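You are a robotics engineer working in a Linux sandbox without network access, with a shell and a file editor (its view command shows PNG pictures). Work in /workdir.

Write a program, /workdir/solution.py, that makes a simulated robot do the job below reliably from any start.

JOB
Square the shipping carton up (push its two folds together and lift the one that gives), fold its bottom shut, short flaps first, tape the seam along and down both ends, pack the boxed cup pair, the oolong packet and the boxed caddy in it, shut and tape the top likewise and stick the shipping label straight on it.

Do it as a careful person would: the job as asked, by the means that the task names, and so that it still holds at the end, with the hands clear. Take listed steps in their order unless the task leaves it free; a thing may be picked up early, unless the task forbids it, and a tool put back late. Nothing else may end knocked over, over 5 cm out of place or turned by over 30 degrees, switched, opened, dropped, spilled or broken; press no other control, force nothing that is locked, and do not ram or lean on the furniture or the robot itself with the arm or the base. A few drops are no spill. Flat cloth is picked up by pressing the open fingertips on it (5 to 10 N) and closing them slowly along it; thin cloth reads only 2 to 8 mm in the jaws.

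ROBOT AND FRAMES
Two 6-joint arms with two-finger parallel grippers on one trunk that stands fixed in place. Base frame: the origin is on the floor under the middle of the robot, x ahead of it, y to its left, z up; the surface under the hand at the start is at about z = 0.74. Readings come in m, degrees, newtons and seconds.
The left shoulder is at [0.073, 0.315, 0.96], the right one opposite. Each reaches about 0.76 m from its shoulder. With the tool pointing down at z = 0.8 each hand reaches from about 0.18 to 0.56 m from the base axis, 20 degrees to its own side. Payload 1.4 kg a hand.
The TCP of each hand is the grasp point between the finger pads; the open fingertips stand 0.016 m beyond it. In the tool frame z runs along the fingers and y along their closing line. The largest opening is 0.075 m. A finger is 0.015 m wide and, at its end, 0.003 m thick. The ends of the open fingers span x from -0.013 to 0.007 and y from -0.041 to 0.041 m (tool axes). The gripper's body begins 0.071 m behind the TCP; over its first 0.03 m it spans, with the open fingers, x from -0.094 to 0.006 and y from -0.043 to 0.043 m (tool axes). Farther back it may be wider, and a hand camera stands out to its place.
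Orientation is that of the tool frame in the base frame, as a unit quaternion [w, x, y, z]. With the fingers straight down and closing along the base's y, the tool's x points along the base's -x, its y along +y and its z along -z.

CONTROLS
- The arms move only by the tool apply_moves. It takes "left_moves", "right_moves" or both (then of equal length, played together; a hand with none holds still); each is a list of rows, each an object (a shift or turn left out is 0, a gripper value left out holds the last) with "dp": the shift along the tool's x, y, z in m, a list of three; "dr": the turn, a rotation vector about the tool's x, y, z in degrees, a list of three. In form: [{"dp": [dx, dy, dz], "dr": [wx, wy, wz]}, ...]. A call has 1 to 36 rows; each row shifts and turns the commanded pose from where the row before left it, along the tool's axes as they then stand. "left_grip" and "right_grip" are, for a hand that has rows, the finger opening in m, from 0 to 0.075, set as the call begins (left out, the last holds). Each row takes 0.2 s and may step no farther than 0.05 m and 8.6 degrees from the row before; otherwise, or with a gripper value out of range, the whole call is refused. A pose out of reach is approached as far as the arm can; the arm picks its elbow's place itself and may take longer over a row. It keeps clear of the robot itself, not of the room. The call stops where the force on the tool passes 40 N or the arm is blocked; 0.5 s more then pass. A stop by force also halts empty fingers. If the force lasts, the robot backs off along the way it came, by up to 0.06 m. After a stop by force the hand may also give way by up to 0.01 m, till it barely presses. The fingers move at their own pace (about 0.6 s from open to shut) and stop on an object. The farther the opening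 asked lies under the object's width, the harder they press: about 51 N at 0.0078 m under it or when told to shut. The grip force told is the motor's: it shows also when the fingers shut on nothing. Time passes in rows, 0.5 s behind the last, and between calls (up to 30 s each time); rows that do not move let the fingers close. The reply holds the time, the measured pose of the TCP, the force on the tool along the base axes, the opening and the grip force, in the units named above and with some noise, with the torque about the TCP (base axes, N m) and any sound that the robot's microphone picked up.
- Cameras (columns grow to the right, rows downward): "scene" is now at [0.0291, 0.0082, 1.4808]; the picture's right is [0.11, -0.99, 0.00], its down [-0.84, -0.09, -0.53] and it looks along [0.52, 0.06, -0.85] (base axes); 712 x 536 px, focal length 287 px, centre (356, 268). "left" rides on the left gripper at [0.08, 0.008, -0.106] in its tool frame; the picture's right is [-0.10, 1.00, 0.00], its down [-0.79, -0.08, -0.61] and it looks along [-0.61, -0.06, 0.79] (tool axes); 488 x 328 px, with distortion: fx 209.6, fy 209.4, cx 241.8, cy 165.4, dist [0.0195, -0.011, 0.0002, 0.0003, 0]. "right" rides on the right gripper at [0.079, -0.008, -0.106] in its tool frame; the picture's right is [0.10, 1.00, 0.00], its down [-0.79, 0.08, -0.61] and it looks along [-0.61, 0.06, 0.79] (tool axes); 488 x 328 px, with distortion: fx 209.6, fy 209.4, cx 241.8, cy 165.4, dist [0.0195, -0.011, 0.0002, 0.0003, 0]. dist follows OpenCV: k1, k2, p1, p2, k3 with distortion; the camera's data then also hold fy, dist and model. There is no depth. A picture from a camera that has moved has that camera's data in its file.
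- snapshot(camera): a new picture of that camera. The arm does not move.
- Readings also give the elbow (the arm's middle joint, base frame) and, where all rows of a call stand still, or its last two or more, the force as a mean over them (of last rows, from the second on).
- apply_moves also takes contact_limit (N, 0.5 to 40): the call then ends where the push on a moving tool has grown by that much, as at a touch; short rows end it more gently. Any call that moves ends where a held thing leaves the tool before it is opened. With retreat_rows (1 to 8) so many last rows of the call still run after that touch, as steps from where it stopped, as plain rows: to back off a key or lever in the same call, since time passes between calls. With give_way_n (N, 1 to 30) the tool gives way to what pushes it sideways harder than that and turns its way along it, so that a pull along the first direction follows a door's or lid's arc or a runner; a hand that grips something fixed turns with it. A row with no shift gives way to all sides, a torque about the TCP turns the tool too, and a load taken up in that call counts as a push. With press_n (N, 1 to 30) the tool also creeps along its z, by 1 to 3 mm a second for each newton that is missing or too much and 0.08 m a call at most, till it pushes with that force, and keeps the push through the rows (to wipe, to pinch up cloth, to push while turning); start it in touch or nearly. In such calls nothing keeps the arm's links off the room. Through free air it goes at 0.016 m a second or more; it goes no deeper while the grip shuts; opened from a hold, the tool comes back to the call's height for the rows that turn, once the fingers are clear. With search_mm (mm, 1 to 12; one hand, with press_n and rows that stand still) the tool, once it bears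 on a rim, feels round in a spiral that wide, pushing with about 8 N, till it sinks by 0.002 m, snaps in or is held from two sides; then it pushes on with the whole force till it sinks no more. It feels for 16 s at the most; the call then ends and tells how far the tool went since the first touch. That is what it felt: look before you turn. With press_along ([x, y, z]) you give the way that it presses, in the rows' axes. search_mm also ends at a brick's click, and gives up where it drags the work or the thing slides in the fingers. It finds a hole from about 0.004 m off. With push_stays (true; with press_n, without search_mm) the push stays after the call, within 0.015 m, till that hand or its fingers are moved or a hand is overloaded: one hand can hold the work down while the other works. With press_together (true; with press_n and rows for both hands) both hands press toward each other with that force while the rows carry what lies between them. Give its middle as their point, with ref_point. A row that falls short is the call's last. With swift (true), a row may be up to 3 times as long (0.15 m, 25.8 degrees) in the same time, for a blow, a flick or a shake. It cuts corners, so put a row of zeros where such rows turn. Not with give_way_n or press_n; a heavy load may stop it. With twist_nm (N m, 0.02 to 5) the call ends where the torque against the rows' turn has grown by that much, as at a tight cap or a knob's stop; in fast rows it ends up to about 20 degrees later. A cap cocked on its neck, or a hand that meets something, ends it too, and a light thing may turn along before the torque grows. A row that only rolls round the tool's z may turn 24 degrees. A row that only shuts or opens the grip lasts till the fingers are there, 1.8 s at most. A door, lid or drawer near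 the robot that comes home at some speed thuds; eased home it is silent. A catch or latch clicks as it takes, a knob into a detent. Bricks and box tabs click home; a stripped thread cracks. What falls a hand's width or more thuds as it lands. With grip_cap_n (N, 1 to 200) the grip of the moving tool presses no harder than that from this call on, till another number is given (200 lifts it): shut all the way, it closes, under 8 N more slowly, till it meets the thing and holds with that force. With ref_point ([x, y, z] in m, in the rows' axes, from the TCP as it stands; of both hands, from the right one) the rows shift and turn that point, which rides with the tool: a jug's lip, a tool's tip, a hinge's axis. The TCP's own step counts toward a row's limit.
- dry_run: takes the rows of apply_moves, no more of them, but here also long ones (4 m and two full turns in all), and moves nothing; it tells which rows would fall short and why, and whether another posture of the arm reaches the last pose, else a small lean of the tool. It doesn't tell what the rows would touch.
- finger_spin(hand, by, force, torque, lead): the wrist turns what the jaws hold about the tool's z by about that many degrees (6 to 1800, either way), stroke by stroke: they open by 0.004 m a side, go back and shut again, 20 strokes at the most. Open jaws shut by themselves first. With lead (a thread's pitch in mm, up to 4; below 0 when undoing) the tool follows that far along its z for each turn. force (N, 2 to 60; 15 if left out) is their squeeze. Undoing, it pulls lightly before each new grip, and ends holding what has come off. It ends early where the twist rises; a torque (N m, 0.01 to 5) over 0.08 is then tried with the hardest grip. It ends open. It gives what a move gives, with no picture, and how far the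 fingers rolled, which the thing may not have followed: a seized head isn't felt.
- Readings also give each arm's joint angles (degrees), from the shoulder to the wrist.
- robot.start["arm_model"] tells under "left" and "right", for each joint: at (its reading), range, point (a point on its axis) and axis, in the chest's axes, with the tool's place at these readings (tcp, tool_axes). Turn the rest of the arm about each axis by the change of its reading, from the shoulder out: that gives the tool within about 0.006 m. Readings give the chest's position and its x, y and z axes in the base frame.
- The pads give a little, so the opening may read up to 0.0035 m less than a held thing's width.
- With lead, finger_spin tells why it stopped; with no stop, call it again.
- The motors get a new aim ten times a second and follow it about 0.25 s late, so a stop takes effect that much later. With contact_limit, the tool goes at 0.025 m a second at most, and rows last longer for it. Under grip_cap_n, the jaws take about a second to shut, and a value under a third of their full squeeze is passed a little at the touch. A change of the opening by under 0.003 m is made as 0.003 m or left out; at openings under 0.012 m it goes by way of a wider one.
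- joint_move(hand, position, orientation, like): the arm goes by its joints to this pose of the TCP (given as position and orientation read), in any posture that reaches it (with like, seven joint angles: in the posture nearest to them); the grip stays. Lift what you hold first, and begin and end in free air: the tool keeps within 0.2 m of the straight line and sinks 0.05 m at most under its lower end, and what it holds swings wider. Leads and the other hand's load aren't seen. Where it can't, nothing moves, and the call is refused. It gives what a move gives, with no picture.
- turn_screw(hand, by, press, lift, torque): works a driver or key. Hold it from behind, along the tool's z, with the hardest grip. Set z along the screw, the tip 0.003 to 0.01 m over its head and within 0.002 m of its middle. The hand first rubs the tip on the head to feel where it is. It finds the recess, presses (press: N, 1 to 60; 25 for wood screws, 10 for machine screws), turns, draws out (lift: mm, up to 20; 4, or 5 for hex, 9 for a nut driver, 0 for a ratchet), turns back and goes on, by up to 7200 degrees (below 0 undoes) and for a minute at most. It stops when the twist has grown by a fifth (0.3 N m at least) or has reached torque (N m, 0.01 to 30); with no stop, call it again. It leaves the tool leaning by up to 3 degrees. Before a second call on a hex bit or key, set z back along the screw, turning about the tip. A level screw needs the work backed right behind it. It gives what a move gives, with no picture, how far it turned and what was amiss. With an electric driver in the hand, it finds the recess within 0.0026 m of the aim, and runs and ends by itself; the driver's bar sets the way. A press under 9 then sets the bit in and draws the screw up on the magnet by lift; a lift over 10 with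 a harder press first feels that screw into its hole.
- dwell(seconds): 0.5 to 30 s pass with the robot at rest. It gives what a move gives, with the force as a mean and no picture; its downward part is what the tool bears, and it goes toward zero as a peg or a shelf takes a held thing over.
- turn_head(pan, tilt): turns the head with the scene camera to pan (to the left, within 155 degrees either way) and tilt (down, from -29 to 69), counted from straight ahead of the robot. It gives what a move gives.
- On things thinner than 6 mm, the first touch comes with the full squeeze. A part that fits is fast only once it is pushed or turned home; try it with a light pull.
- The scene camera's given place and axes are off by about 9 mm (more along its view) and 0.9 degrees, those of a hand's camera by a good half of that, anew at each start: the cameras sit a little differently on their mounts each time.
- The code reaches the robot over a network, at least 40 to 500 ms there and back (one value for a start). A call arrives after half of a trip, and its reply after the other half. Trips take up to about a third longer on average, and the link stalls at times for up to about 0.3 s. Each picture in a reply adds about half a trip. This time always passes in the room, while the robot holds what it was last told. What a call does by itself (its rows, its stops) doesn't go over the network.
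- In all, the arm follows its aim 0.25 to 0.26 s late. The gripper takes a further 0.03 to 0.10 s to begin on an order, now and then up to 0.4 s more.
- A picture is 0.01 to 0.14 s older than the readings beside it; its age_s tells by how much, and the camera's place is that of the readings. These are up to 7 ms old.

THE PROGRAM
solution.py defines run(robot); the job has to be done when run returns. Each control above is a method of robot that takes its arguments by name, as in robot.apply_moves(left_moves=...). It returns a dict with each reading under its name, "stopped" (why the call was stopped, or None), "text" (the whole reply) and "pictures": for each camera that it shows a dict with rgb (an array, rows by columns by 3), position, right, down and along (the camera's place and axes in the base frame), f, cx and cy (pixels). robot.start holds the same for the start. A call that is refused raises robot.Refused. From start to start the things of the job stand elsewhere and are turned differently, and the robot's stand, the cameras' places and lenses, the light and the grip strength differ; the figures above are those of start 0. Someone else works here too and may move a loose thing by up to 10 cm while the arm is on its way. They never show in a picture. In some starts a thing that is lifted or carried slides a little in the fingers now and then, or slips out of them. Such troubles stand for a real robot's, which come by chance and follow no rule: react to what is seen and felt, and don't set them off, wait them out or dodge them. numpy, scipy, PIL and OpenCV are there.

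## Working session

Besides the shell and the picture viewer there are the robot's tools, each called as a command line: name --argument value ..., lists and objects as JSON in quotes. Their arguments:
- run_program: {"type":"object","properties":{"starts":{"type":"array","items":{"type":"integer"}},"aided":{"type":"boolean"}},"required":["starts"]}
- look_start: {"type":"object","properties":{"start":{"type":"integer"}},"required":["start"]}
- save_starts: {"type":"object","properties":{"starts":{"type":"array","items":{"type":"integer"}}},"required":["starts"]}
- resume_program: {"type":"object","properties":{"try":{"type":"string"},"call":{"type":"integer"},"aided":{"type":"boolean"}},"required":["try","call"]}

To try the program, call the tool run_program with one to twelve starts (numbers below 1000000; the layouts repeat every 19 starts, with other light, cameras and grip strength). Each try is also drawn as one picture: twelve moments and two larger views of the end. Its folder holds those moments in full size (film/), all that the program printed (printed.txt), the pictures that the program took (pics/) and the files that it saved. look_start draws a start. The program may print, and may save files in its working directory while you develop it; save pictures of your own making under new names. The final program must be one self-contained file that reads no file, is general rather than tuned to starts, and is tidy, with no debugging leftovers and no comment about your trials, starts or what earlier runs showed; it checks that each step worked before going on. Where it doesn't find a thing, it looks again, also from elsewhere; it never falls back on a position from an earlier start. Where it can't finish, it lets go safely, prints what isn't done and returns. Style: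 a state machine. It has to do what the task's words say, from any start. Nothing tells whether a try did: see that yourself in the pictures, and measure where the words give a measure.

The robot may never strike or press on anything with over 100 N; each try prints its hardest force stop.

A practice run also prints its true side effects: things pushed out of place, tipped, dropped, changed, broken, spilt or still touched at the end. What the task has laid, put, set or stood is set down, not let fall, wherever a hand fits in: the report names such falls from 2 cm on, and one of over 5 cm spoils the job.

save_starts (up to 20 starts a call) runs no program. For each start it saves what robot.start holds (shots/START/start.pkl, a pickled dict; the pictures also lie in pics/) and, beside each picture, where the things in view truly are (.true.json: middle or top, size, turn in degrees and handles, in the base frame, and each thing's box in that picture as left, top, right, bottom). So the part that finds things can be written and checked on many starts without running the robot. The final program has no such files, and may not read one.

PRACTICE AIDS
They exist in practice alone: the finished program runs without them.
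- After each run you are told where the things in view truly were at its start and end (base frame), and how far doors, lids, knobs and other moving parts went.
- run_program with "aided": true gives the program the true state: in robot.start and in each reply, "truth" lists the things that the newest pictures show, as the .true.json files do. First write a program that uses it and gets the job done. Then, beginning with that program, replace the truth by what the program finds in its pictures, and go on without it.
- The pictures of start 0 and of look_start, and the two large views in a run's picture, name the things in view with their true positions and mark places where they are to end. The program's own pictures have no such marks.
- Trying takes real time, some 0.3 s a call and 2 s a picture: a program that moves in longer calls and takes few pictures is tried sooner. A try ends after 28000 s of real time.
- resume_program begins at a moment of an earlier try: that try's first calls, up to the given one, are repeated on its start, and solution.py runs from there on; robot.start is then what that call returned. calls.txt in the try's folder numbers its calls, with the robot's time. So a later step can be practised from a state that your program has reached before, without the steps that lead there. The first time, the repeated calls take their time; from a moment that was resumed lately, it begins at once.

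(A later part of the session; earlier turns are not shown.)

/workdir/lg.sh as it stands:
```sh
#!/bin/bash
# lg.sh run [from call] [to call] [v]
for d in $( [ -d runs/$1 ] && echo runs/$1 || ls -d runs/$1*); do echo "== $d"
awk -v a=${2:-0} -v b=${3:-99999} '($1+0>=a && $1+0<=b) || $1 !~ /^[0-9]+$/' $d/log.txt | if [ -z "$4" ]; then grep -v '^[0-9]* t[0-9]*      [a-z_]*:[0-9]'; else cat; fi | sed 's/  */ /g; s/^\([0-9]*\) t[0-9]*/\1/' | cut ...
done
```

resume_program --try "085_start63" --call 259 --aided true

```text
start 63: the program ran to its end; ended at 820 s after 109 calls; force stops 0; side effects: none; picture: runs/091_start63/film.png
truly, at the start (base frame, m): shipping carton middle [0.329, -0.032, 0.742], turned -94.0 degrees; boxed cup pair middle [0.3, 0.202, 0.759], turned -160.0 degrees; shipping carton inside top [0.287, -0.029, 0.813], turned -94.0 degrees; oolong packet middle [0.421, 0.125, 0.757], turned 171.0 degrees; boxed caddy middle [0.463, 0.236, 0.76], turned 9.0 degrees; shipping label middle [0.581, -0.43, 0.815], turned -91.0 degrees; shipping carton back wall middle [0.318, -0.172, 0.751], turned to 178.0 degrees (shut 90.0, open 0.0); shipping carton back bottom flap middle [0.235, -0.165, 0.751], turned to 0.0 degrees (shut 90.0, open 0.0); shipping carton back top flap middle [0.402, -0.178, 0.751], turned to 0.0 degrees (shut 90.0, open 0.0); shipping carton left wall middle [0.332, -0.002, 0.748], turned to 2.0 degrees (shut 90.0, open 0.0); shipping carton front bottom flap middle [0.246, -0.026, 0.742], turned to 0.0 degrees (shut 90.0, open 0.0); shipping carton left bottom flap middle [0.252, 0.004, 0.748], turned to 0.0 degrees (shut 90.0, open 0.0); shipping carton front top flap middle [0.413, -0.039, 0.742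], turned to 0.0 degrees (shut 90.0, open 0.0); shipping carton left top flap middle [0.411, -0.009, 0.748], turned to 0.0 degrees (shut 90.0, open 0.0); millstone bowl middle [0.425, 0.424, 0.771], turned -30.0 degrees; millstone lid middle [0.295, 0.41, 0.752], turned 90.0 degrees
truly, at the end (base frame, m): shipping carton middle [0.298, 0.057, 0.859], turned -100.0 degrees; boxed cup pair middle [0.51, 0.333, 0.759], turned -60.0 degrees; oolong packet middle [0.268, 0.298, 0.757], turned 120.0 degrees; boxed caddy middle [0.369, 0.336, 0.76], turned -151.0 degrees; shipping label middle [0.582, -0.43, 0.822], turned -91.0 degrees; millstone lid middle [0.295, 0.41, 0.752], turned 90.0 degrees; infuser basket middle [0.285, 0.5, 0.758], turned 90.0 degrees; red tape gun middle [0.336, -0.363, 0.769], turned -65.0 degrees; millstone bowl middle [0.425, 0.424, 0.771], turned -30.0 degrees; tasting cup middle [0.19, -0.6, 0.754], turned 90.0 degrees; tasting cup middle [0.27, -0.6, 0.754], turned 90.0 degrees; shipping carton left wall middle [0.385, 0.145, 0.859], turned to 89.9 degrees (shut 90.0, open 0.0); parts holder middle [0.285, 0.625, 0.757], turned -90.0 degrees; tasting cup middle [0.35, -0.6, 0.754], turned 90.0 degrees; shipping carton left bottom flap middle [0.379, 0.11, 0.905], turned to 86.9 degrees (shut 90.0, open 0.0); tasting cup middle [0.19, -0.68, 0.754], turned 90.0 degrees
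truly, parts that move: shipping carton back wall turns from 90 (shut) to 0 (open) degrees: 178 at the start, 81.2 to 178 on the way, 90.1 at the end; shipping carton back bottom flap turns from 90 (shut) to 0 (open) degrees: 0 at the start, -1.5 to 90.3 on the way, 51.9 at the end; shipping carton back top flap turns from 90 (shut) to 0 (open) degrees: 0 at the start, 0 to 12.7 on the way, 0.7 at the end; shipping carton left wall turns from 90 (shut) to 0 (open) degrees: 2 at the start, 2 to 98.8 on the way, 89.9 at the end; shipping carton front bottom flap turns from 90 (shut) to 0 (open) degrees: 0 at the start, 0 to 90.3 on the way, 52.1 at the end; shipping carton left bottom flap turns from 90 (shut) to 0 (open) degrees: 0 at the start, 0 to 106.2 on the way, 86.9 at the end; shipping carton front top flap turns from 90 (shut) to 0 (open) degrees: 0 at the start, -6.4 to 2 on the way, 2 at the end; shipping carton left top flap turns from 90 (shut) to 0 (open) degrees: 0 at the start, 0 to 0.9 on the way, 0.8 at the end
folding the bottom: the carton lies on another side
taping the bottom:
```

```bash
cd /workdir && ./lg.sh 091 | cut -c1-190 | grep -vE "heard: rip|CHECK" | head -30
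```

```text
== runs/091_start63
262 see look_round:1832/prepare m0.75 n146 moved [-1 -0 0] carton at [357 64 860] -1 [90 -0 6 -10 -1 3 -4 -3 -1] | err [-80 1 11] true [86 ? ? ? ? 1 ? ? ?] tilt 180
262 READY folding [357 64 0] -1 ease 1.1
266 SETBACK fold_bottom the carton lies on another side
272 see look_round:1832/prepare m0.99 n142 moved [1 -0 -0] carton at [401 61 813] -2 [85 0 1 0 -0 1 2 1 -1] | err [1 0 0] true [86 ? ? ? ? 1 ? ? ?] tilt 180
272 carry boxed caddy to [360 340 760] -150
275 see approach:1839/take m1.00 n81 moved [-1 0 0] boxed caddy at [419 300 760] 180 | err [0 1 0] yaw -1 tilt 0
283 hold take:1893/carry m1.00 n58 w54 [-1 -0 -0] [-0 -0 0] boxed caddy at [419 300 790] 180 | err [0 1 0] yaw 0 tilt 0
286 hold put:1905/carry m1.00 n67 w54 [1 0 -1] [-0 -0 0] boxed caddy at [360 340 787] -150 | err [-0 2 0] yaw 0 tilt 0
293 see put:1915/carry m1.00 n84 moved [0 -1 0] boxed caddy at [360 339 760] -150 | err [0 1 0] yaw 0 tilt 0
293 READY lambda [401 61 0] -2 ease 1.3
297 see approach:1839/roll m0.89 n491 moved [2 -0 0] carton at [403 61 814] -2 [86 0 0 0 0 -1 -1 -4 -5] | err [3 -0 0] yaw -0.2 true [86 -0 0 ? 0 1 -0 1 0] tilt 180
314 see roll:2137/fold_bottom m0.93 n440 moved [0 -3 0] carton at [345 52 860] -3 [95 0 0 0 1 1 1 -1 -1] | err [-1 -0 1] yaw -0.1 true [96 -0 0 0 0 1 -0 ? -1] tilt 90
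317 see look_round:1832/prepare m0.98 n118 moved [0 0 0] carton at [345 52 860] -3 [96 0 0 1 -1 1 2 -1 -1] | err [-1 0 1] true [96 -0 ? ? ? ? ? ? ?] tilt 90
317 READY folding [345 52 0] -3 ease 1.2
321 see approach:1839/fold_flaps m0.88 n321 moved [1 -0 0] carton at [346 52 860] -3 [95 0 -0 1 -1 1 3 -1 -1] | err [0 -0 1] yaw 0.1 true [96 -0 0 0 0 1 -0 2 -1] tilt 90
332 >> fold_flaps:2395/fold_bottom stopped in row 4 (left hand): the held thing left the tool; the commanded pose is now the measured one
349 see fold_flaps:2410/fold_bottom m0.90 n220 moved [19 -9 0] carton at [365 43 860] -9 [90 90 89 -1 90 1 5 -1 -1] | err [1 -1 1] yaw 0.1 true [90 90 90 -2 90 ? ? 2 1] tilt 90
367 see fold_flaps:2420/fold_bottom m0.91 n321 moved [-5 4 0] carton at [360 47 860] -9 [90 81 88 52 52 -0 3 -2 2] | err [-0 -1 1] yaw 0.2 true [90 87 87 52 52 ? -0 ? 2] tilt 90
368 END
```

```bash
cd /workdir && ls && ls src && wc -l src/* && cat build.sh dev.sh m.sh an.sh && ./build.sh && wc solution.py
```

```text
__pycache__
an.sh
build.sh
cal1.py
cal2.py
cal3.py
cal4.py
cap.py
ck.py
ctx.sh
dev.sh
e.py
e1.py
e10.py
e11.py
e12.py
e13.py
e14.py
e15.py
e16.py
e17.py
e18.py
e19.py
e2.py
e20.py
e21.py
e22.py
e23.py
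e24.py
e25.py
e26.py
e27.py
e28.py
e29.py
e3.py
e30.py
e31.py
e32.py
e33.py
e34.py
e35.py
e36.py
e37.py
e38.py
e4.py
e5.py
e6.py
e7.py
e8.py
e9.py
ed.py
fit.py
fit2.py
grid.py
hc.py
kin.py
last.sh
lay.py
lg.sh
lib0.py
lib1.py
lib2.py
load.py
m.sh
maps.txt
mk.sh
mock.py
mock2.py
mock3.py
mont.py
pics
po.sh
rect.py
replay.py
rt.sh
runs
sf2.py
sf3.py
sf4.py
sf5.py
sf6.py
sf7.py
sfm.py
shots
show.sh
solution.py
src
start0
t.py
tmp
why.py
p1_geometry.py
p2_arms.py
p3_calib.py
p4_things.py
p5_bench.py
p6_poses.py
p7_plan.py
p8_worker.py
p9_job.py
x_dev.py
   247 src/p1_geometry.py
   296 src/p2_arms.py
   273 src/p3_calib.py
   417 src/p4_things.py
   112 src/p5_bench.py
   152 src/p6_poses.py
   215 src/p7_plan.py
   426 src/p8_worker.py
   620 src/p9_job.py
   138 src/x_dev.py
  2896 total
#!/bin/bash
# build.sh [extra files]
cd /workdir; cat src/p[0-9]*.py "$@" > solution.py; python3 -m py_compile solution.py
#!/bin/bash
# dev.sh "settings" [run call]
cd /workdir; ./build.sh src/x_dev.py; echo "$1" >> solution.py
if [ -n "$2" ]; then d=$(ls -d runs/$2* | head -1); f=$(printf "$d/ck_%04d.z" $3); echo "FIRST=$3; SAVED='$(base64 -w0 $f)'" >> solution.py; echo $d $3; fi
python3 -m py_compile solution.py
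#!/bin/bash
cd /workdir; echo "$@" | tr ' ' '\n' | xargs -P2 -I{} sh -c 'OMP_NUM_THREADS=1 python3 mock3.py {} > tmp/m{}.txt 2>&1'; for k in "$@"; do cat tmp/m$k.txt | cut -c1-1000; done
#!/bin/bash
# an.sh run : anomalies only
for d in $( [ -d runs/$1 ] && echo runs/$1 || ls -d runs/$1*); do echo "== $d"
grep -E ">>|SETBACK|MISS|found|Error" $d/log.txt | grep -vE "heard: (rip|snap|, )*$" | awk -v a=${2:-0} -v b=${3:-99999} '$1+0>=a && $1+0<=b' | sed 's/  */ /g; s/; the commanded pose is now the measured one//; s/ t[0-9]* / /; s/:[0-9]*\//\//; s/ (the readings are from after the stop)//' | cut -c1-170 | awk '{k=$0; sub(/^[0-9]+/,"",k); gsub(/[0-9-]+/,"",k); if (k!=p) print; p=k}' | head -${N:-14}
done
  2758  16432 135837 solution.py
```

```bash
cd /workdir && time ./m.sh 0 1 2 3 4 5 6 8 9 10 11 12 13 14 15 16 17 18 2>&1 | tail -80
```

```text
0 [gun 42,-43,-50] [air] [ket] > [drag ket]  [ket] sq(42,9,16)1.0 <l(40,16,16)1.3 fo(41,10,8)1.3 > ta(42,-8,55)1.1 > <l(48,-2,10)1.3 <l(48,3,10)1.3 [air] pa(36,13,-10)1.0 pa(36,13,-10)0.3 [drag ket]  [ket] pa(36,13,-10)1.0 pa(36,13,-10)0.3 [ddy] pa(36,13,-10)1.0 > fo(42,12,8)1.3 > ta(44,-8,55)1.1 > la(44,-6,5)1.3 [gun 57,-32,4] | 550 calls 31s 
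1 [gun 38,-48,-57] [air] [ket] > sq(41,4,8)1.1 <l(39,11,8)1.3 fo(41,6,0)1.3 > ta(44,-14,55)1.1 > <l(50,-17,0)1.3 <l(51,-17,0)1.3 > pa(39,7,-10)0.3 [air] > pa(39,15,-10)1.0 pa(39,15,-10)0.4 pa(39,15,-10)0.3 [ddy] pa(39,15,-10)1.0 > fo(42,12,8)1.3 > ta(44,-14,50)1.1 > la(41,-11,5)1.3 [gun 61,-38,0] | 532 calls 35s 
2 [gun 38,-43,-57] [air] [ket] > [ket] [drag air]  [air] sq(42,9,8)1.0 > <l(39,12,0)1.3 fo(39,10,8)1.3 > ta(42,-6,55)1.1 > <l(47,-6,10)1.3 <l(47,0,10)1.3 > pa(42,7,-10)0.3 [air] > pa(39,12,-10)1.0 pa(39,12,-10)1.0 pa(39,12,-10)0.3 [ddy] pa(39,12,-10)1.0 > fo(42,12,8)1.3 > ta(42,-9,55)1.1 > la(42,-8,5)1.3 [gun 55,-35,-1] | 571 calls 36s 
3 [gun 43,-36,-43] [air] [ket] > [ket] sq(38,12,8)0.6 <l(36,19,8)1.3 fo(39,10,8)1.2 > ta(41,-3,60)1.0 > <l(36,12,0)1.3 <l(38,16,0)1.3 pa(38,16,0)0.3 [air] > pa(38,16,-10)1.0 pa(38,16,-10)0.7 pa(38,16,-10)0.3 [ddy] pa(38,16,-10)1.0 > fo(41,16,16)1.3 > ta(41,-3,55)0.9 > la(39,4,5)1.3 [gun 51,-21,-2] | 530 calls 47s 
4 [gun 44,-41,-50] [air] [ket] > [air] sq(44,12,8)1.1 <l(42,19,8)1.3 fo(45,7,0)1.3 > ta(48,-9,55)1.1 > <l(54,-8,0)1.3 <l(56,-8,0)1.3 > pa(45,19,-10)1.0 pa(45,19,-10)0.3 [ket] pa(45,19,-10)1.0 pa(45,19,-10)0.3 [ddy] pa(45,19,-10)1.0 > fo(47,13,8)1.3 > ta(48,-9,55)1.1 > la(48,-2,5)1.3 [gun 66,-29,0] | 525 calls 31s 
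5 [gun 42,-40,-50] [air] [ket] > sq(42,13,8)1.3 <l(41,20,8)1.3 fo(42,10,8)1.3 > ta(45,-5,60)1.1 > <l(48,-6,10)1.3 <l(50,-6,10)1.3 [air] pa(41,16,-10)0.9 pa(41,16,-10)0.6 pa(41,16,-10)0.3 [drag ddy]  [ddy] pa(41,16,-10)0.9 > fo(44,12,8)1.3 > ta(45,-5,55)1.1 > la(45,-2,5)1.3 [gun 62,-29,-1] | 513 calls 31s 
6 [air] [ket] [ddy] > sq(36,0,0)0.9 [gun 34,-53,-71] <l(36,7,0)1.2 fo(36,6,0)1.3 [gun 24,-52,-85] > ta(38,-14,45)0.4 > <l(36,-3,0)1.3 <l(38,-2,0)1.3 [air] > pa(38,10,-10)1.0 > pa(38,6,-30)1.0 pa(38,6,-30)0.3 [ddy] pa(38,6,-30)1.0 > fo(41,10,8)1.2 > ta(38,-18,45)0.3 > la(34,-8,5)1.3 [gun 51,-45,3] | 552 calls 112s 
8 [gun 41,-42,-50] [air] [ket] [ddy] > [ddy] sq(38,12,8)1.2 <l(36,19,8)1.1 fo(38,6,0)1.3 > ta(41,-6,55)1.1 > <l(38,7,0)1.3 <l(39,10,0)1.3 pa(38,12,-10)0.8 pa(38,12,-10)0.3 [drag ket]  [ket] > pa(39,15,-10)1.0 pa(39,15,-10)1.0 > fo(41,6,16)1.3 > ta(41,-8,55)1.0 > la(41,-3,5)1.3 [gun 52,-29,0] | 535 calls 28s 
9 [gun 35,-54,-64] [air] [ket] [ddy] > [ket] sq(39,0,8)1.3 <l(38,7,8)1.3 fo(38,6,0)1.3 > ta(41,-5,55)1.0 > <l(41,-3,0)1.3 <l(41,-2,0)1.3 > pa(41,6,-10)0.3 [air] > pa(41,7,-20)1.0 pa(41,7,-20)1.0 pa(41,7,-20)1.0 > fo(42,7,8)1.3 > ta(39,-9,45)1.1 > la(39,-9,5)1.3 [gun 56,-41,3] | 537 calls 38s 
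10 [gun 42,-45,-50] [air] [ket] > [ket] sq(47,7,0)1.2 [ket] <l(47,14,0)1.2 fo(47,6,0)1.3 > ta(45,-9,55)1.1 > <l(53,-12,0)1.3 <l(54,-12,0)1.3 [air] pa(39,13,0)0.6 pa(39,13,0)0.8 pa(39,13,0)0.3 [ddy] pa(39,13,0)0.8 > fo(42,12,8)1.3 > ta(45,-5,55)1.1 > la(45,-5,5)1.3 [gun 62,-35,-1] | 530 calls 32s pack/approach/l/room:-2 pack/close_in/l/room:-2
11 [gun 41,-44,-50] [air] [ddy] > sq(38,9,8)1.0 > <l(34,13,0)1.3 fo(39,7,0)1.3 > ta(41,-9,50)1.1 > <l(41,6,0)1.3 <l(41,9,0)1.3 pa(39,9,-20)1.0 [air] pa(39,9,-20)1.0 pa(39,9,-20)0.3 [drag ket]  [ket] pa(39,9,-20)1.0 pa(39,9,-20)1.0 > fo(41,9,16)1.3 > ta(41,-12,45)1.1 > la(41,-2,5)1.3 [gun 51,-28,1] | 524 calls 24s 
12 [gun 33,-55,-64] [ket] [ddy] [drag air]  [air] > [air] [ddy] sq(34,-5,0)0.6 [air] <l(34,2,0)1.3 fo(34,3,0)1.3 > ta(36,-18,50)0.9 > <l(34,-5,0)1.3 [air] [air] <l(38,-2,0)1.3 [ket] [ddy] > pa(36,7,-20)1.0 pa(36,7,-20)1.0 > pa(36,1,-30)0.6 > fo(39,10,8)1.0 > ta(38,-20,45)1.0 > la(34,-14,5)1.3 [gun 46,-44,0] | 614 calls 85s square/take/r/body:-11 square/put/r/body:-10 tidy/put/r/body:-11
13 [gun 39,-48,-50] [air] [ddy] [drag ket]  [ket] > [ket] [drag ddy]  [ddy] sq(33,3,0)0.6 [ddy] <l(33,10,0)1.3 fo(34,6,0)1.3 > ta(39,-12,55)1.1 > <l(33,3,0)1.3 [ddy] <l(38,4,0)1.3 pa(36,9,-10)1.0 pa(36,9,-10)1.0 pa(36,9,-10)1.0 > fo(39,3,16)1.1 > ta(38,-18,45)0.6 > la(36,-6,5)1.3 [gun 47,-32,2] | 558 calls 39s square/take/r/body:-2 tidy/put/r/body:-2
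14 [gun 43,-35,-43] [air] [ket] > sq(38,13,8)0.7 <l(36,20,8)0.9 fo(39,12,8)1.2 > ta(41,-3,55)0.8 > <l(36,13,0)1.3 <l(39,16,10)1.3 pa(39,16,0)0.4 pa(39,16,0)1.0 pa(39,16,0)0.3 [ddy] pa(39,16,0)1.0 > fo(41,16,16)1.3 > ta(41,-3,50)1.1 > la(41,3,5)1.3 [gun 51,-23,1] | 490 calls 36s 
15 [gun 46,-35,-43] [air] [ket] > [ket] sq(41,13,8)0.7 [ket] <l(39,20,8)1.2 fo(36,10,8)1.2 > ta(41,0,60)1.0 > <l(39,13,0)1.3 <l(47,16,0)1.3 pa(45,15,-10)0.7 > pa(44,16,-10)1.0 pa(44,16,-10)0.7 > fo(42,13,8)1.3 > ta(42,-3,55)1.1 > la(42,3,5)1.3 [gun 56,-23,2] | 515 calls 40s 
16 [gun 39,-47,-50] [air] [ket] [ddy] > [ket] sq(33,3,0)0.6 <l(33,10,0)1.3 fo(34,0,0)1.3 > ta(39,-12,50)1.0 > <l(34,1,0)1.3 <l(38,4,10)1.3 > pa(38,9,-10)0.3 [air] pa(38,9,-10)1.0 pa(38,9,-10)0.3 [ket] pa(38,9,-10)1.0 pa(38,9,-10)0.3 [ddy] pa(38,9,-10)1.0 > fo(38,15,16)1.0 > > ta(39,-11,50)0.8 > la(36,-8,5)1.3 [gun 47,-35,-1] | 568 calls 69s square/take/r/body:-2 square/put/r/body:-2 tidy/put/r/body:-2
17 [gun 41,-46,-57] [air] [ket] [ddy] > [ket] sq(39,9,8)1.0 [ket] <l(38,16,8)1.0 fo(41,7,0)1.3 > ta(41,-8,55)1.1 > <l(41,4,0)1.3 <l(45,10,0)1.3 pa(44,10,0)0.3 [drag air]  [air] > pa(41,13,-10)1.0 pa(41,13,-10)1.0 pa(41,13,-10)1.0 > fo(41,13,16)1.3 > ta(41,-11,55)1.0 > la(41,-8,5)1.3 [gun 51,-34,0] | 554 calls 30s 
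18 [gun 39,-44,-50] [air] [ddy] > [drag air]  [air] sq(38,9,8)1.1 <l(36,16,8)1.0 fo(38,10,8)1.3 > ta(39,-11,50)1.0 > <l(39,6,0)1.3 <l(39,9,0)1.3 > pa(39,9,-10)0.3 [air] pa(39,9,-10)0.9 pa(39,9,-10)0.3 [ket] pa(39,9,-10)0.9 pa(39,9,-10)0.5 > fo(41,12,16)1.3 > ta(39,-12,50)1.0 > la(39,-5,5)1.3 [gun 52,-30,2] | 538 calls 33s 
real	6m48.994s
user	13m1.451s
sys	0m1.214s
```

```bash
cd /workdir && cat src/p1_geometry.py src/p2_arms.py
```

```text
"""Set up, pack, tape and label a shipping carton with two arms.

The program first calibrates arms and cameras against each other and maps the table.  A state
machine (class Job) then works through the steps; each state looks, acts, checks its result and
names the next state.  Lengths are in m, angles in degrees, forces in N.  A pose is a pair
(position, rotation matrix) in the base frame.
"""
import collections
import contextlib
import copy
import itertools
import math
import re

import cv2
import numpy as np
from scipy import ndimage
from scipy.linalg import block_diag
from scipy.sparse.csgraph import connected_components
from scipy.spatial.transform import Rotation

# ---------------------------------------------------------------- geometry

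HANDS = ('left', 'right')
SIDE = {'left': 1, 'right': -1}
OTHER = {'left': 'right', 'right': 'left'}
TABLE = .74
EYE = np.eye(3)


class Setback(Exception):
    """A step did not work; the state machine looks again and decides how to go on."""
    weight = 1


class Mishap(Setback):
    """A thing was moved or has slipped, which says little about the step."""
    weight = .3


class Cramped(Mishap):
    """There is no room to move a good."""


def vec(*x):
    return np.array(x, float)


def unit(v):
    return np.asarray(v, float) / np.linalg.norm(v)


def sin(a):
    return math.sin(math.radians(a))


def cos(a):
    return math.cos(math.radians(a))


def acos(x):
    return math.degrees(math.acos(min(1, max(-1, x))))


def wrap(a, period=360):
    return (a + period / 2) % period - period / 2


def Rx(a):
    return vec([1, 0, 0], [0, cos(a), -sin(a)], [0, sin(a), cos(a)])


def Ry(a):
    return vec([cos(a), 0, sin(a)], [0, 1, 0], [-sin(a), 0, cos(a)])


def Rz(a):
    return vec([cos(a), -sin(a), 0], [sin(a), cos(a), 0], [0, 0, 1])


def rotvec(R):
    return Rotation.from_matrix(R).as_rotvec(degrees=True)


def rotmat(v):
    return cv2.Rodrigues(np.radians(v))[0]


def heading(v):
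    return math.degrees(math.atan2(v[1], v[0]))


def frame(x, y, yaw, z=0.):
    return vec(x, y, z), Rz(yaw)


def on(F, pose):
    """A pose given in the frame F, in the base frame."""
    return F[0] + F[1] @ pose[0], F[1] @ pose[1]


def inverse(F):
    return -F[1].T @ F[0], F[1].T


def shifted(pose, d):
    return pose[0] + d, pose[1]


def raised(pose, dz):
    return shifted(pose, vec(0, 0, dz))


def blend(a, b, n):
    """n even steps from pose a to pose b."""
    turn = rotvec(a[1].T @ b[1])
    return [(a[0] + (b[0] - a[0]) * k / n, a[1] @ rotmat(turn * k / n)) for k in range(1, n + 1)]


def apart(a, b, step, turn):
    """How far two poses lie apart, in units of a step or a turn."""
    return max(np.linalg.norm(b[0] - a[0]) / step, acos((np.trace(a[1].T @ b[1]) - 1) / 2) / turn)


def steps(a, b, step, turn):
    return max(1, math.ceil(apart(a, b, step, turn)))


# ---------------------------------------------------------------- arm model

DOWN = np.diag([-1., 1, -1])
TIP = vec(-.003, 0, .016)
WRIST_TO_TCP = vec(.044, 0, .1663)
UPPER_ARM, FOREARM, WRIST_LINK = .264, vec(-.06, 0, .245), .074
LIMITS = vec([-148, 173], [-88, 118], [2, 175], [-88, 88], [2, 178], [-118, 118])
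STIFFNESS = vec(80, 80, 80, 10, 10, 10)        # N m per radian


def pointing(azimuth, tilt):
    """Fingers tilted from straight down toward an azimuth, with the camera on the lower side."""
    return Rz(azimuth) @ Ry(-tilt) @ DOWN


def tips(p, R, point=TIP):
    """The TCP's pose that puts a point of the tool (the fingertips) at p."""
    return np.asarray(p, float) - R @ point, R


# Balls (x, y, z, radius) that cover the links.
FINGER = vec(*[(x, y, z, r) for xs, y, z, r in (((.002, -.008), .001, .012, .004),
                                                ((0, -.016, -.032), .004, -.008, .006),
                                                ((-.002, -.027, -.052), .008, -.032, .01),
                                                ((-.004, -.04, -.075), .014, -.058, .014)) for x in xs])
PALM = vec(*[(x, y, -.082, .019) for x in (-.074, -.04, -.006) for y in (-.028, .028)], (-.044, 0, -.118, .034))
CAMERA_POST = vec((.02, .01, -.118, .012), (.05, .011, -.117, .011), (.088, .012, -.118, .02))
UPPER = vec(*[(0, 0, z, r) for z, r in ((.09, .046), (.15, .048), (.21, .066), (.264, .064))])
FORE = vec(*[(-.06, 0, z, r) for z, r in ((.03, .042), (.1, .034), (.17, .032), (.245, .04))])
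WRIST = vec((0, 0, .03, .034), (0, 0, .074, .036), (-.056, 0, .07, .034))


class Chain:
    """The links and joints of one arm."""

    def __init__(self, hand):
        self.side, self.base, self.limits = SIDE[hand], frame(.06, .3 * SIDE[hand], 0, .96), LIMITS

    def links(self, q):
        """Frames of the upper arm, forearm, wrist link and tool."""
        s = self.side
        R1 = self.base[1] @ Rz(-s * q[0])
        p1, R2 = self.base[0] + .02 * R1[:, 0], R1 @ Ry(q[1])
        p2, R3 = p1 + UPPER_ARM * R2[:, 2], R2 @ Ry(q[2])
        p3, R4 = p2 + R3 @ FOREARM, R3 @ Ry(q[3])
        R = R4 @ Rx(-s * q[4]) @ Ry(q[5]) @ Rx(90 * s)
        return (p1, R2), (p2, R3), (p3, R4), (p3 + WRIST_LINK * R4[:, 2] + R @ WRIST_TO_TCP, R)

    def fk(self, q):
        return self.links(q)[3]

    def ik(self, pose):
        """Joint angles for a pose, and the margin to the nearest limit (degrees, or mm of reach)."""
        s, (p, R) = self.side, on(inverse(self.base), pose)
        w = p - R @ WRIST_TO_TCP
        azimuth = heading(w)
        M = Rz(-azimuth) @ R @ Rx(-90 * s)
        pitch = (heading((-s * M[2, 1], -s * M[0, 1])) + 60) % 360 - 60
        r, z = math.hypot(w[0], w[1]) - .02 - WRIST_LINK * sin(pitch), w[2] - WRIST_LINK * cos(pitch)
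        a, b, d = UPPER_ARM, math.hypot(*FOREARM), math.hypot(r, z)
        bend = acos((d * d - a * a - b * b) / (2 * a * b))
        q2 = heading((z, r)) - heading((a + b * cos(bend), b * sin(bend)))
        q3 = bend + heading((FOREARM[2], -FOREARM[0]))
        q = vec(-s * azimuth, q2, q3, pitch - q2 - q3, acos(M[1, 1]), heading((s * M[1, 2], -s * M[1, 0])))
        return q, min((q - self.limits[:, 0]).min(), (self.limits[:, 1] - q).min(), (a + b - d) * 1000)

    def torques(self, q, force, point):
        """Joint torques of a force at a point of the tool."""
        upper, fore, wrist, tool = self.links(q)
        s, centre = self.side, wrist[0] + WRIST_LINK * wrist[1][:, 2]
        axes = vec(-s * self.base[1][:, 2], upper[1][:, 1], fore[1][:, 1], wrist[1][:, 1], -s * wrist[1][:, 0],
                   -s * tool[1][:, 2])
        places = vec(self.base[0], upper[0], fore[0], wrist[0], centre, centre)
        return (np.cross(tool[0] + tool[1] @ point - places, force) * axes).sum(1)

    def ball_groups(self, q, width):
        """Balls that cover the arm and its hand, in convex groups."""
        upper, fore, wrist, tool = self.links(q)
        finger = FINGER + (0, width / 2, 0, 0)
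        return [placed(F, b) for F, b in ((upper, UPPER), (fore, FORE), (wrist, WRIST), (tool, PALM), (tool, finger),
                                          (tool, finger * (1, -1, 1, 1)), (tool, CAMERA_POST * (1, self.side, 1, 1)))]


def placed(F, spheres):
    out = spheres.copy()
    out[:, :3] = F[0] + spheres[:, :3] @ F[1].T
    return out


def box(F, low, high):
    """An obstacle: the box between two corners given in the frame F."""
    low, high = vec(*low), vec(*high)
    return F[0] + F[1] @ (low + high) / 2, F[1], (high - low) / 2


def corners(obstacle):
    centre, axes, half = obstacle
    return centre + vec(*itertools.product((-1, 1), repeat=3)) * half @ axes.T


class Room:
    """Obstacles: boxes, and perhaps a function that gives the distance of points from further ones."""

    def __init__(self, boxes, field=None):
        self.boxes, self.field = boxes, field
        self.centres, self.axes, self.halves = (np.array(x) for x in zip(*boxes))

    def __add__(self, boxes):
        return Room(self.boxes + boxes, self.field)

    def gap(self, spheres):
        """The least distance of balls from the obstacles."""
        d = np.abs((spheres[None, :, :3] - self.centres[:, None]) @ self.axes) - self.halves[:, None]
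        d = (np.sqrt((np.maximum(d, 0) ** 2).sum(2)) + np.minimum(d.max(2), 0)).min(0)
        return ((np.minimum(d, self.field(spheres[:, :3])) if self.field else d) - spheres[:, 3]).min()


def ball_gap(a, b):
    return (np.linalg.norm(a[:, None, :3] - b[None, :, :3], axis=2) - a[:, None, 3] - b[None, :, 3]).min()

# ---------------------------------------------------------------- arm control

BASE = frame(0, 0, 0)
PLATE = box(BASE, (-.2, -.56, .8), (.178, .56, .862))
BODY = Room([PLATE, box(BASE, (-.06, -.028, .8), (.002, .028, 1.6))])
SAG = vec(0, 1.3, .2, 3, 7, 0)                 # degrees that a link droops for each metre of lever
TABLE_TOP = box(BASE, (-1, -1, 0), (1, 1, TABLE))
REST = vec(-35, -20, 120, 70, 90, 0)
BLOCKED = 'the arm was blocked'


class Arm(Chain):
    """What is known about one arm: where it is meant to be, and how it errs."""

    def __init__(self, name):
        super().__init__(name)
        self.name, self.nominal = name, Chain(name)
        self.offset = np.zeros(6)              # true minus read joint angles
        self.backlash = vec(.18, .03, .03, .02, .07, .03)
        self.friction = vec(.35, 1.3, .95, .9, .85, .85)   # degrees that a joint trails its command
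        self.lead = np.zeros(6)                # the way that each joint last turned, -1 to 1
        self.trim = np.zeros(6)
        self.push = np.zeros(3)
        self.point = TIP                       # where on the tool the push acts
        self.load = None                       # balls that cover what the hand holds
        self.weight = 0.                       # the part of its weight that the arm bears
        self.adrift = False                    # whether a stop has left the command known only roughly
        self.read = self.width = self.opening = self.aim = self.command = None

    def error(self, q):
        return self.offset - self.backlash * self.lead + SAG * self.torques(q, (0, 0, -1), (-.04, 0, -.13))

    @property
    def q(self):
        return self.read + self.error(self.read)

    @property
    def pose(self):
        return self.fk(self.q)

    def balls(self, q=None):
        q = self.q if q is None else q
        held = [] if self.load is None else [placed(self.fk(q), self.load)]
        return np.vstack(self.ball_groups(q, max(self.width, self.opening)) + held)

    def strained(self, q, push):
        """The joint angles that are commanded for a push."""
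        return q + np.degrees(self.torques(q, push, self.point) / STIFFNESS)

    def leeway(self, q):
        """How far the arm is from the robot's body."""
        return BODY.gap(np.vstack(self.ball_groups(q, 0)[1:]))

    def allows(self, q, push):
        """Whether the robot takes the command for a push: it must be clear of the body, and not too far from the tool."""
        command = self.strained(q, push)
        return (np.linalg.norm(self.fk(command)[0] - self.fk(q)[0]) < .046 + .004 * np.linalg.norm(push)
                and self.leeway(command) > -.007)

    def nearest(self, pose_of, units, need=6, span=8):
        """The pose nearest to pose_of(0, 0) that the arm reaches well, clear of the robot's body."""
        best = None
        for i, j in sorted(itertools.product(range(-span, span + 1), repeat=2), key=lambda k: math.hypot(*k)):
            pose = pose_of(i * units[0], j * units[1])
            q, margin = self.ik(pose)
            if margin > 0 and pose[0][0] < .35:
                margin = min(margin, 600 * self.leeway(q))
            if margin >= need:
                return pose
            if best is None or margin > best[0]:
                best = margin, pose
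        return best[1]

    def rebase(self):
        """Go on from where the arm has come to rest."""
        self.aim, self.command, self.push, self.trim = self.pose, self.nominal.fk(self.read), np.zeros(3), np.zeros(6)

    def command_for(self, q, before, push):
        """The pose to command so that the arm truly stands at q and pushes as asked."""
        self.lead += (np.sign(q - before) - self.lead) * np.minimum(1, abs(q - before) / .12)
        while np.linalg.norm(push) > 4 and not self.allows(q, push):
            push = .92 * push
        bearing = 0 if self.load is None else self.torques(q, (0, 0, self.weight), self.load[:, :3].mean(0))
        q = self.strained(q, push) - self.error(q) + self.lead * self.friction + self.trim + np.degrees(bearing / STIFFNESS)
        return self.nominal.fk(np.clip(q, LIMITS[:, 0] + .5, LIMITS[:, 1] - .5))


class Arms:
    """Moves both arms to true poses, with feed-forward for friction, backlash and pushes."""

    def __init__(self, robot):
        self.robot = robot
        self.arm = {h: Arm(h) for h in HANDS}
        self.heard, self.stopped = [], None
        self.note(robot.start)
        for arm in self.arm.values():
            arm.opening = arm.width
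            arm.rebase()

    def __getitem__(self, hand):
        return self.arm[hand]

    def note(self, reply):
        for h, arm in self.arm.items():
            arm.read, arm.width = np.delete(reply[h + '_joint angles'], 2), reply[h + '_width']
        for sounds in re.findall(r'heard: (.*)', reply['text']):
            self.heard += re.findall(r'\w+', sounds)
        return reply

    def wait(self, seconds):
        self.note(self.robot.dwell(seconds=seconds))

    def play(self, paths, grip=None, push=None, hold=1, again=True, **options):
        """Run equally long lists of poses; pushes are ramped over them.  False if cut short."""
        count, push = len(next(iter(paths.values()))), push or {}
        rows = {h: [self[h].command] for h in paths}
        before = {h: self[h].ik(self[h].aim)[0] for h in paths}
        for k in [*range(count)] + [count - 1] * hold:
            goal = {}
            for h, path in paths.items():
                arm, (q, margin) = self[h], self[h].ik(path[k])
                if margin < -4:
                    raise Setback(f'a pose is out of the {h} arm\'s reach')
                force = arm.push + (push.get(h, arm.push) - arm.push) * (k + 1) / count
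                goal[h], before[h] = arm.command_for(q, before[h], force), q
            n = max(steps(rows[h][-1], goal[h], .049, 8.5) for h in paths)
            for h in paths:
                rows[h] += blend(rows[h][-1], goal[h], n)
        for h, path in paths.items():
            self[h].aim, self[h].push = path[-1], vec(*push.get(h, self[h].push))
            self[h].opening = (grip or {}).get(h, self[h].opening)
        if not options:
            rows = {h: rows.get(h, [self[h].command] * max(map(len, rows.values()))) for h in HANDS}
        for h, width in (grip or {}).items():
            options[h + '_grip'] = float(width)
        aims, eased = {h: self[h].aim for h in HANDS}, {h: .85 * self[h].push for h in HANDS}
        if self.send({h: r[1:] for h, r in rows.items()}, options):
            return True
        pushing = any(force.any() for force in eased.values())
        return again and pushing and BLOCKED in self.stopped and self.go(aims, rows=3, push=eased, again=False)

    def send(self, rows, options):
        self.stopped = None
        while left := len(next(iter(rows.values()))):
            size, call = math.ceil(left / math.ceil(left / 36)), dict(options)
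            for h, path in rows.items():
                call[h + '_moves'] = [{'dp': (a[1].T @ (b[0] - a[0])).tolist(), 'dr': rotvec(a[1].T @ b[1]).tolist()}
                                      for a, b in zip([self[h].command] + path, path[:size])]
                self[h].command = path[size - 1]
            reply = self.note(self.robot.apply_moves(**call))
            short = re.findall(r'(\w+) hand out of reach', reply['text'])
            self.stopped = reply['stopped'] or ('out of reach' if short else None)
            if self.stopped:
                halted = rows if reply['stopped'] else short
                for h in halted:
                    self[h].adrift = True
                emptied = re.search(r'in row (\d+) \((\w+) hand\): the held thing', reply['text'])
                if emptied and self[emptied[2]].load is None:
                    rows = self.rest_of(rows, min(size, int(emptied[1])) - 1)
                    continue
                for h in halted:
                    if reply['stopped'] or not self[h].push.any():
                        self[h].rebase()
                if emptied:
                    self[emptied[2]].load = None
                    raise Mishap(f'what the {emptied[2]} hand held has slipped out')
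                return False
            rows = {h: path[size:] for h, path in rows.items()}
        return True

    def rest_of(self, rows, k):
        """The rows from the kth on, begun from where the arms have stopped."""
        for h in rows:
            self[h].command = self[h].nominal.fk(self[h].read)
        n = max(steps(self[h].command, path[k], .02, 5) for h, path in rows.items())
        return {h: blend(self[h].command, path[k], n) + path[k + 1:] for h, path in rows.items()}

    def anchor(self, hand):
        """Make the command known again, by a move by joints to where the arm stands."""
        arm = self[hand]
        place, R = arm.nominal.fk(arm.read)
        with contextlib.suppress(self.robot.Refused):
            reply = self.note(self.robot.joint_move(hand=hand, position=place.tolist(), like=np.insert(arm.read, 2, 0).tolist(),
                                                    orientation=np.roll(Rotation.from_matrix(R).as_quat(), 1).tolist()))
            arm.rebase()
            arm.command, arm.adrift = (place, R), bool(reply['stopped'])

    def go(self, *waypoints, step=.012, turn=6, rows=1, **how):
        """Straight moves through waypoints, each a dict of poses by hand."""
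        paths = {h: [self[h].aim] for h in waypoints[0]}
        for way in waypoints:
            n = max(rows, *(steps(paths[h][-1], way[h], step, turn) for h in paths))
            for h, path in paths.items():
                path += blend(path[-1], way[h], n)
        return self.play({h: path[1:] for h, path in paths.items()}, **how)

    def move(self, hand, *poses, grip=None, push=None, **how):
        """The same for one hand; without poses it stays where it is."""
        return self.go(*[{hand: pose} for pose in poses or [self[hand].aim]], grip=None if grip is None else {hand: grip},
                       push=None if push is None else {hand: push}, **how)

    def stay(self, rows=3, grip=None, push=None, **how):
        """Change the grip or the push on the spot."""
        return self.go({h: self[h].aim for h in {**(grip or {}), **(push or {})}}, rows=rows, grip=grip, push=push, **how)

    def settle(self, *hands):
        """Take out what the joints still lack of their aim."""
        for h in hands:
            arm = self[h]
            error = arm.ik(arm.aim)[0] - arm.q
            error *= abs(error) > (.15, .35, .2, .3, .3, .3)
            arm.trim = np.clip(arm.trim + np.where(error * arm.lead > 0, 1, .5) * error, -1.5, 1.5)
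            arm.lead = np.where(error != 0, np.sign(error), arm.lead)
        self.go({h: self[h].aim for h in hands})

    def route(self, hand, goal, room, other, clearance):
        """Joint angles along a free way to the goal (two trees grown toward each other), or None."""
        arm, rng, room = self[hand], np.random.default_rng(0), room + [TABLE_TOP]

        def space(spheres):
            own = 1 if arm.load is None else ball_gap(spheres[-len(arm.load):], spheres[:8])
            return min(room.gap(spheres), BODY.gap(spheres[5:]), ball_gap(spheres, other) - .01, own)

        start = arm.ik(arm.aim)[0]
        ends = [(arm.balls(q), space(arm.balls(q))) for q in (start, goal)]
        if ends[1][1] < -.02:
            return None

        def free(q):
            spheres = arm.balls(q)
            return space(spheres) >= min(clearance, *(g - .003 + .15 * abs(spheres - s).max() for s, g in ends))

        def line(a, b):
            return np.linspace(a, b, 2 + int(abs((b - a) * (2, 2, 1.5, 1, 1, .7)).max() / 3))[1:]

        def grow(tree, target):
            way = min(tree, key=lambda w: np.linalg.norm(w[-1] - target))
            points = line(way[-1], target)
            reached = list(itertools.takewhile(free, points))
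            if reached:
                tree.append(way + [reached[-1]])
            return len(reached) == len(points)

        trees, low = [[[start]], [[goal]]], np.maximum(arm.limits[:, 0] + 1, (-45, -45, 0, -90, 0, -180))
        targets = [goal] + [arm.ik(shifted(arm.fk(q), d))[0] for d in vec((0, 0, .04), (0, 0, .09), (0, 0, .16), (0, .06 * SIDE[hand], .05))
                            for q in (goal, start)]
        for k in range(500):
            target = targets[k] if k < len(targets) else rng.normal((start + goal + REST) / 3, (25, 20, 20, 35, 30, 40))
            grow(trees[k % 2], np.clip(target, low, arm.limits[:, 1] - 1))
            if grow(trees[1 - k % 2], trees[k % 2][-1][-1]):
                stops = trees[0][-1] + trees[1][-1][-2::-1]
                way = [start] + [q for a, b in zip(stops, stops[1:]) for q in line(a, b)]
                for _ in range(40 * (k > 0)):
                    i, j = sorted(rng.integers(len(way), size=2))
                    short = list(line(way[i], way[j]))
                    if len(short) < j - i - 1 and all(map(free, short[::-3] + short)):
                        way[i + 1:j + 1] = short
                return way
        return None

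    def travel(self, goals, room, grip=None, again=True):
        """Bring hands to poses through free air, together where that is safe."""
        for h in goals:
            self[h].opening = (grip or {}).get(h, self[h].opening)
            if self[h].adrift:
                self.anchor(h)
        q = {h: self[h].ik(pose)[0] for h, pose in goals.items()}
        for clearance, order in itertools.product((.018, .011, .005), itertools.permutations(goals)):
            ways, at = {}, {h: self[h].q for h in HANDS}
            for h in order:
                ways[h] = self.route(h, q[h], room, self[OTHER[h]].balls(at[OTHER[h]]), clearance)
                at[h] = q[h]
            if None not in ways.values():
                break
        else:
            raise Setback('there is no free way for the arm')
        legs = [{h: way} for h, way in ways.items()]
        if len(legs) == 2:
            n = max(map(len, ways.values()))
            both = {h: way + way[-1:] * (n - len(way)) for h, way in ways.items()}
            gaps = [ball_gap(self['left'].balls(a), self['right'].balls(b)) for a, b in zip(both['left'], both['right'])]
            if min(gaps) >= min(.03, gaps[0], gaps[-1]):
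                legs = [both]
        for leg in legs:
            for h in leg:
                self[h].trim = np.zeros(6)
            pace = 1 if any(self[h].weight > 2 for h in leg) else 2
            paths = {h: [self[h].fk(x) for x in way[pace:-1:pace] + way[-1:]] for h, way in leg.items()}
            if not self.play(paths, {h: w for h, w in (grip or {}).items() if h in leg}, {h: np.zeros(3) for h in leg}):
                if again and BLOCKED + ';' in self.stopped:
                    return self.travel(goals, room, grip, False)
                raise Setback('the arm was stopped on its way: ' + self.stopped)

    def park(self, room, hands=HANDS):
        self.travel({h: self[h].fk(REST) for h in hands}, room)
```

```bash
cd /workdir && ./dev.sh "MAX_SETBACKS=5" && tail -3 solution.py | cut -c1-200
```

```text
    except Exception: log(traceback.format_exc()); print(traceback.format_exc()[-300:])
    log('END')
MAX_SETBACKS=5
```

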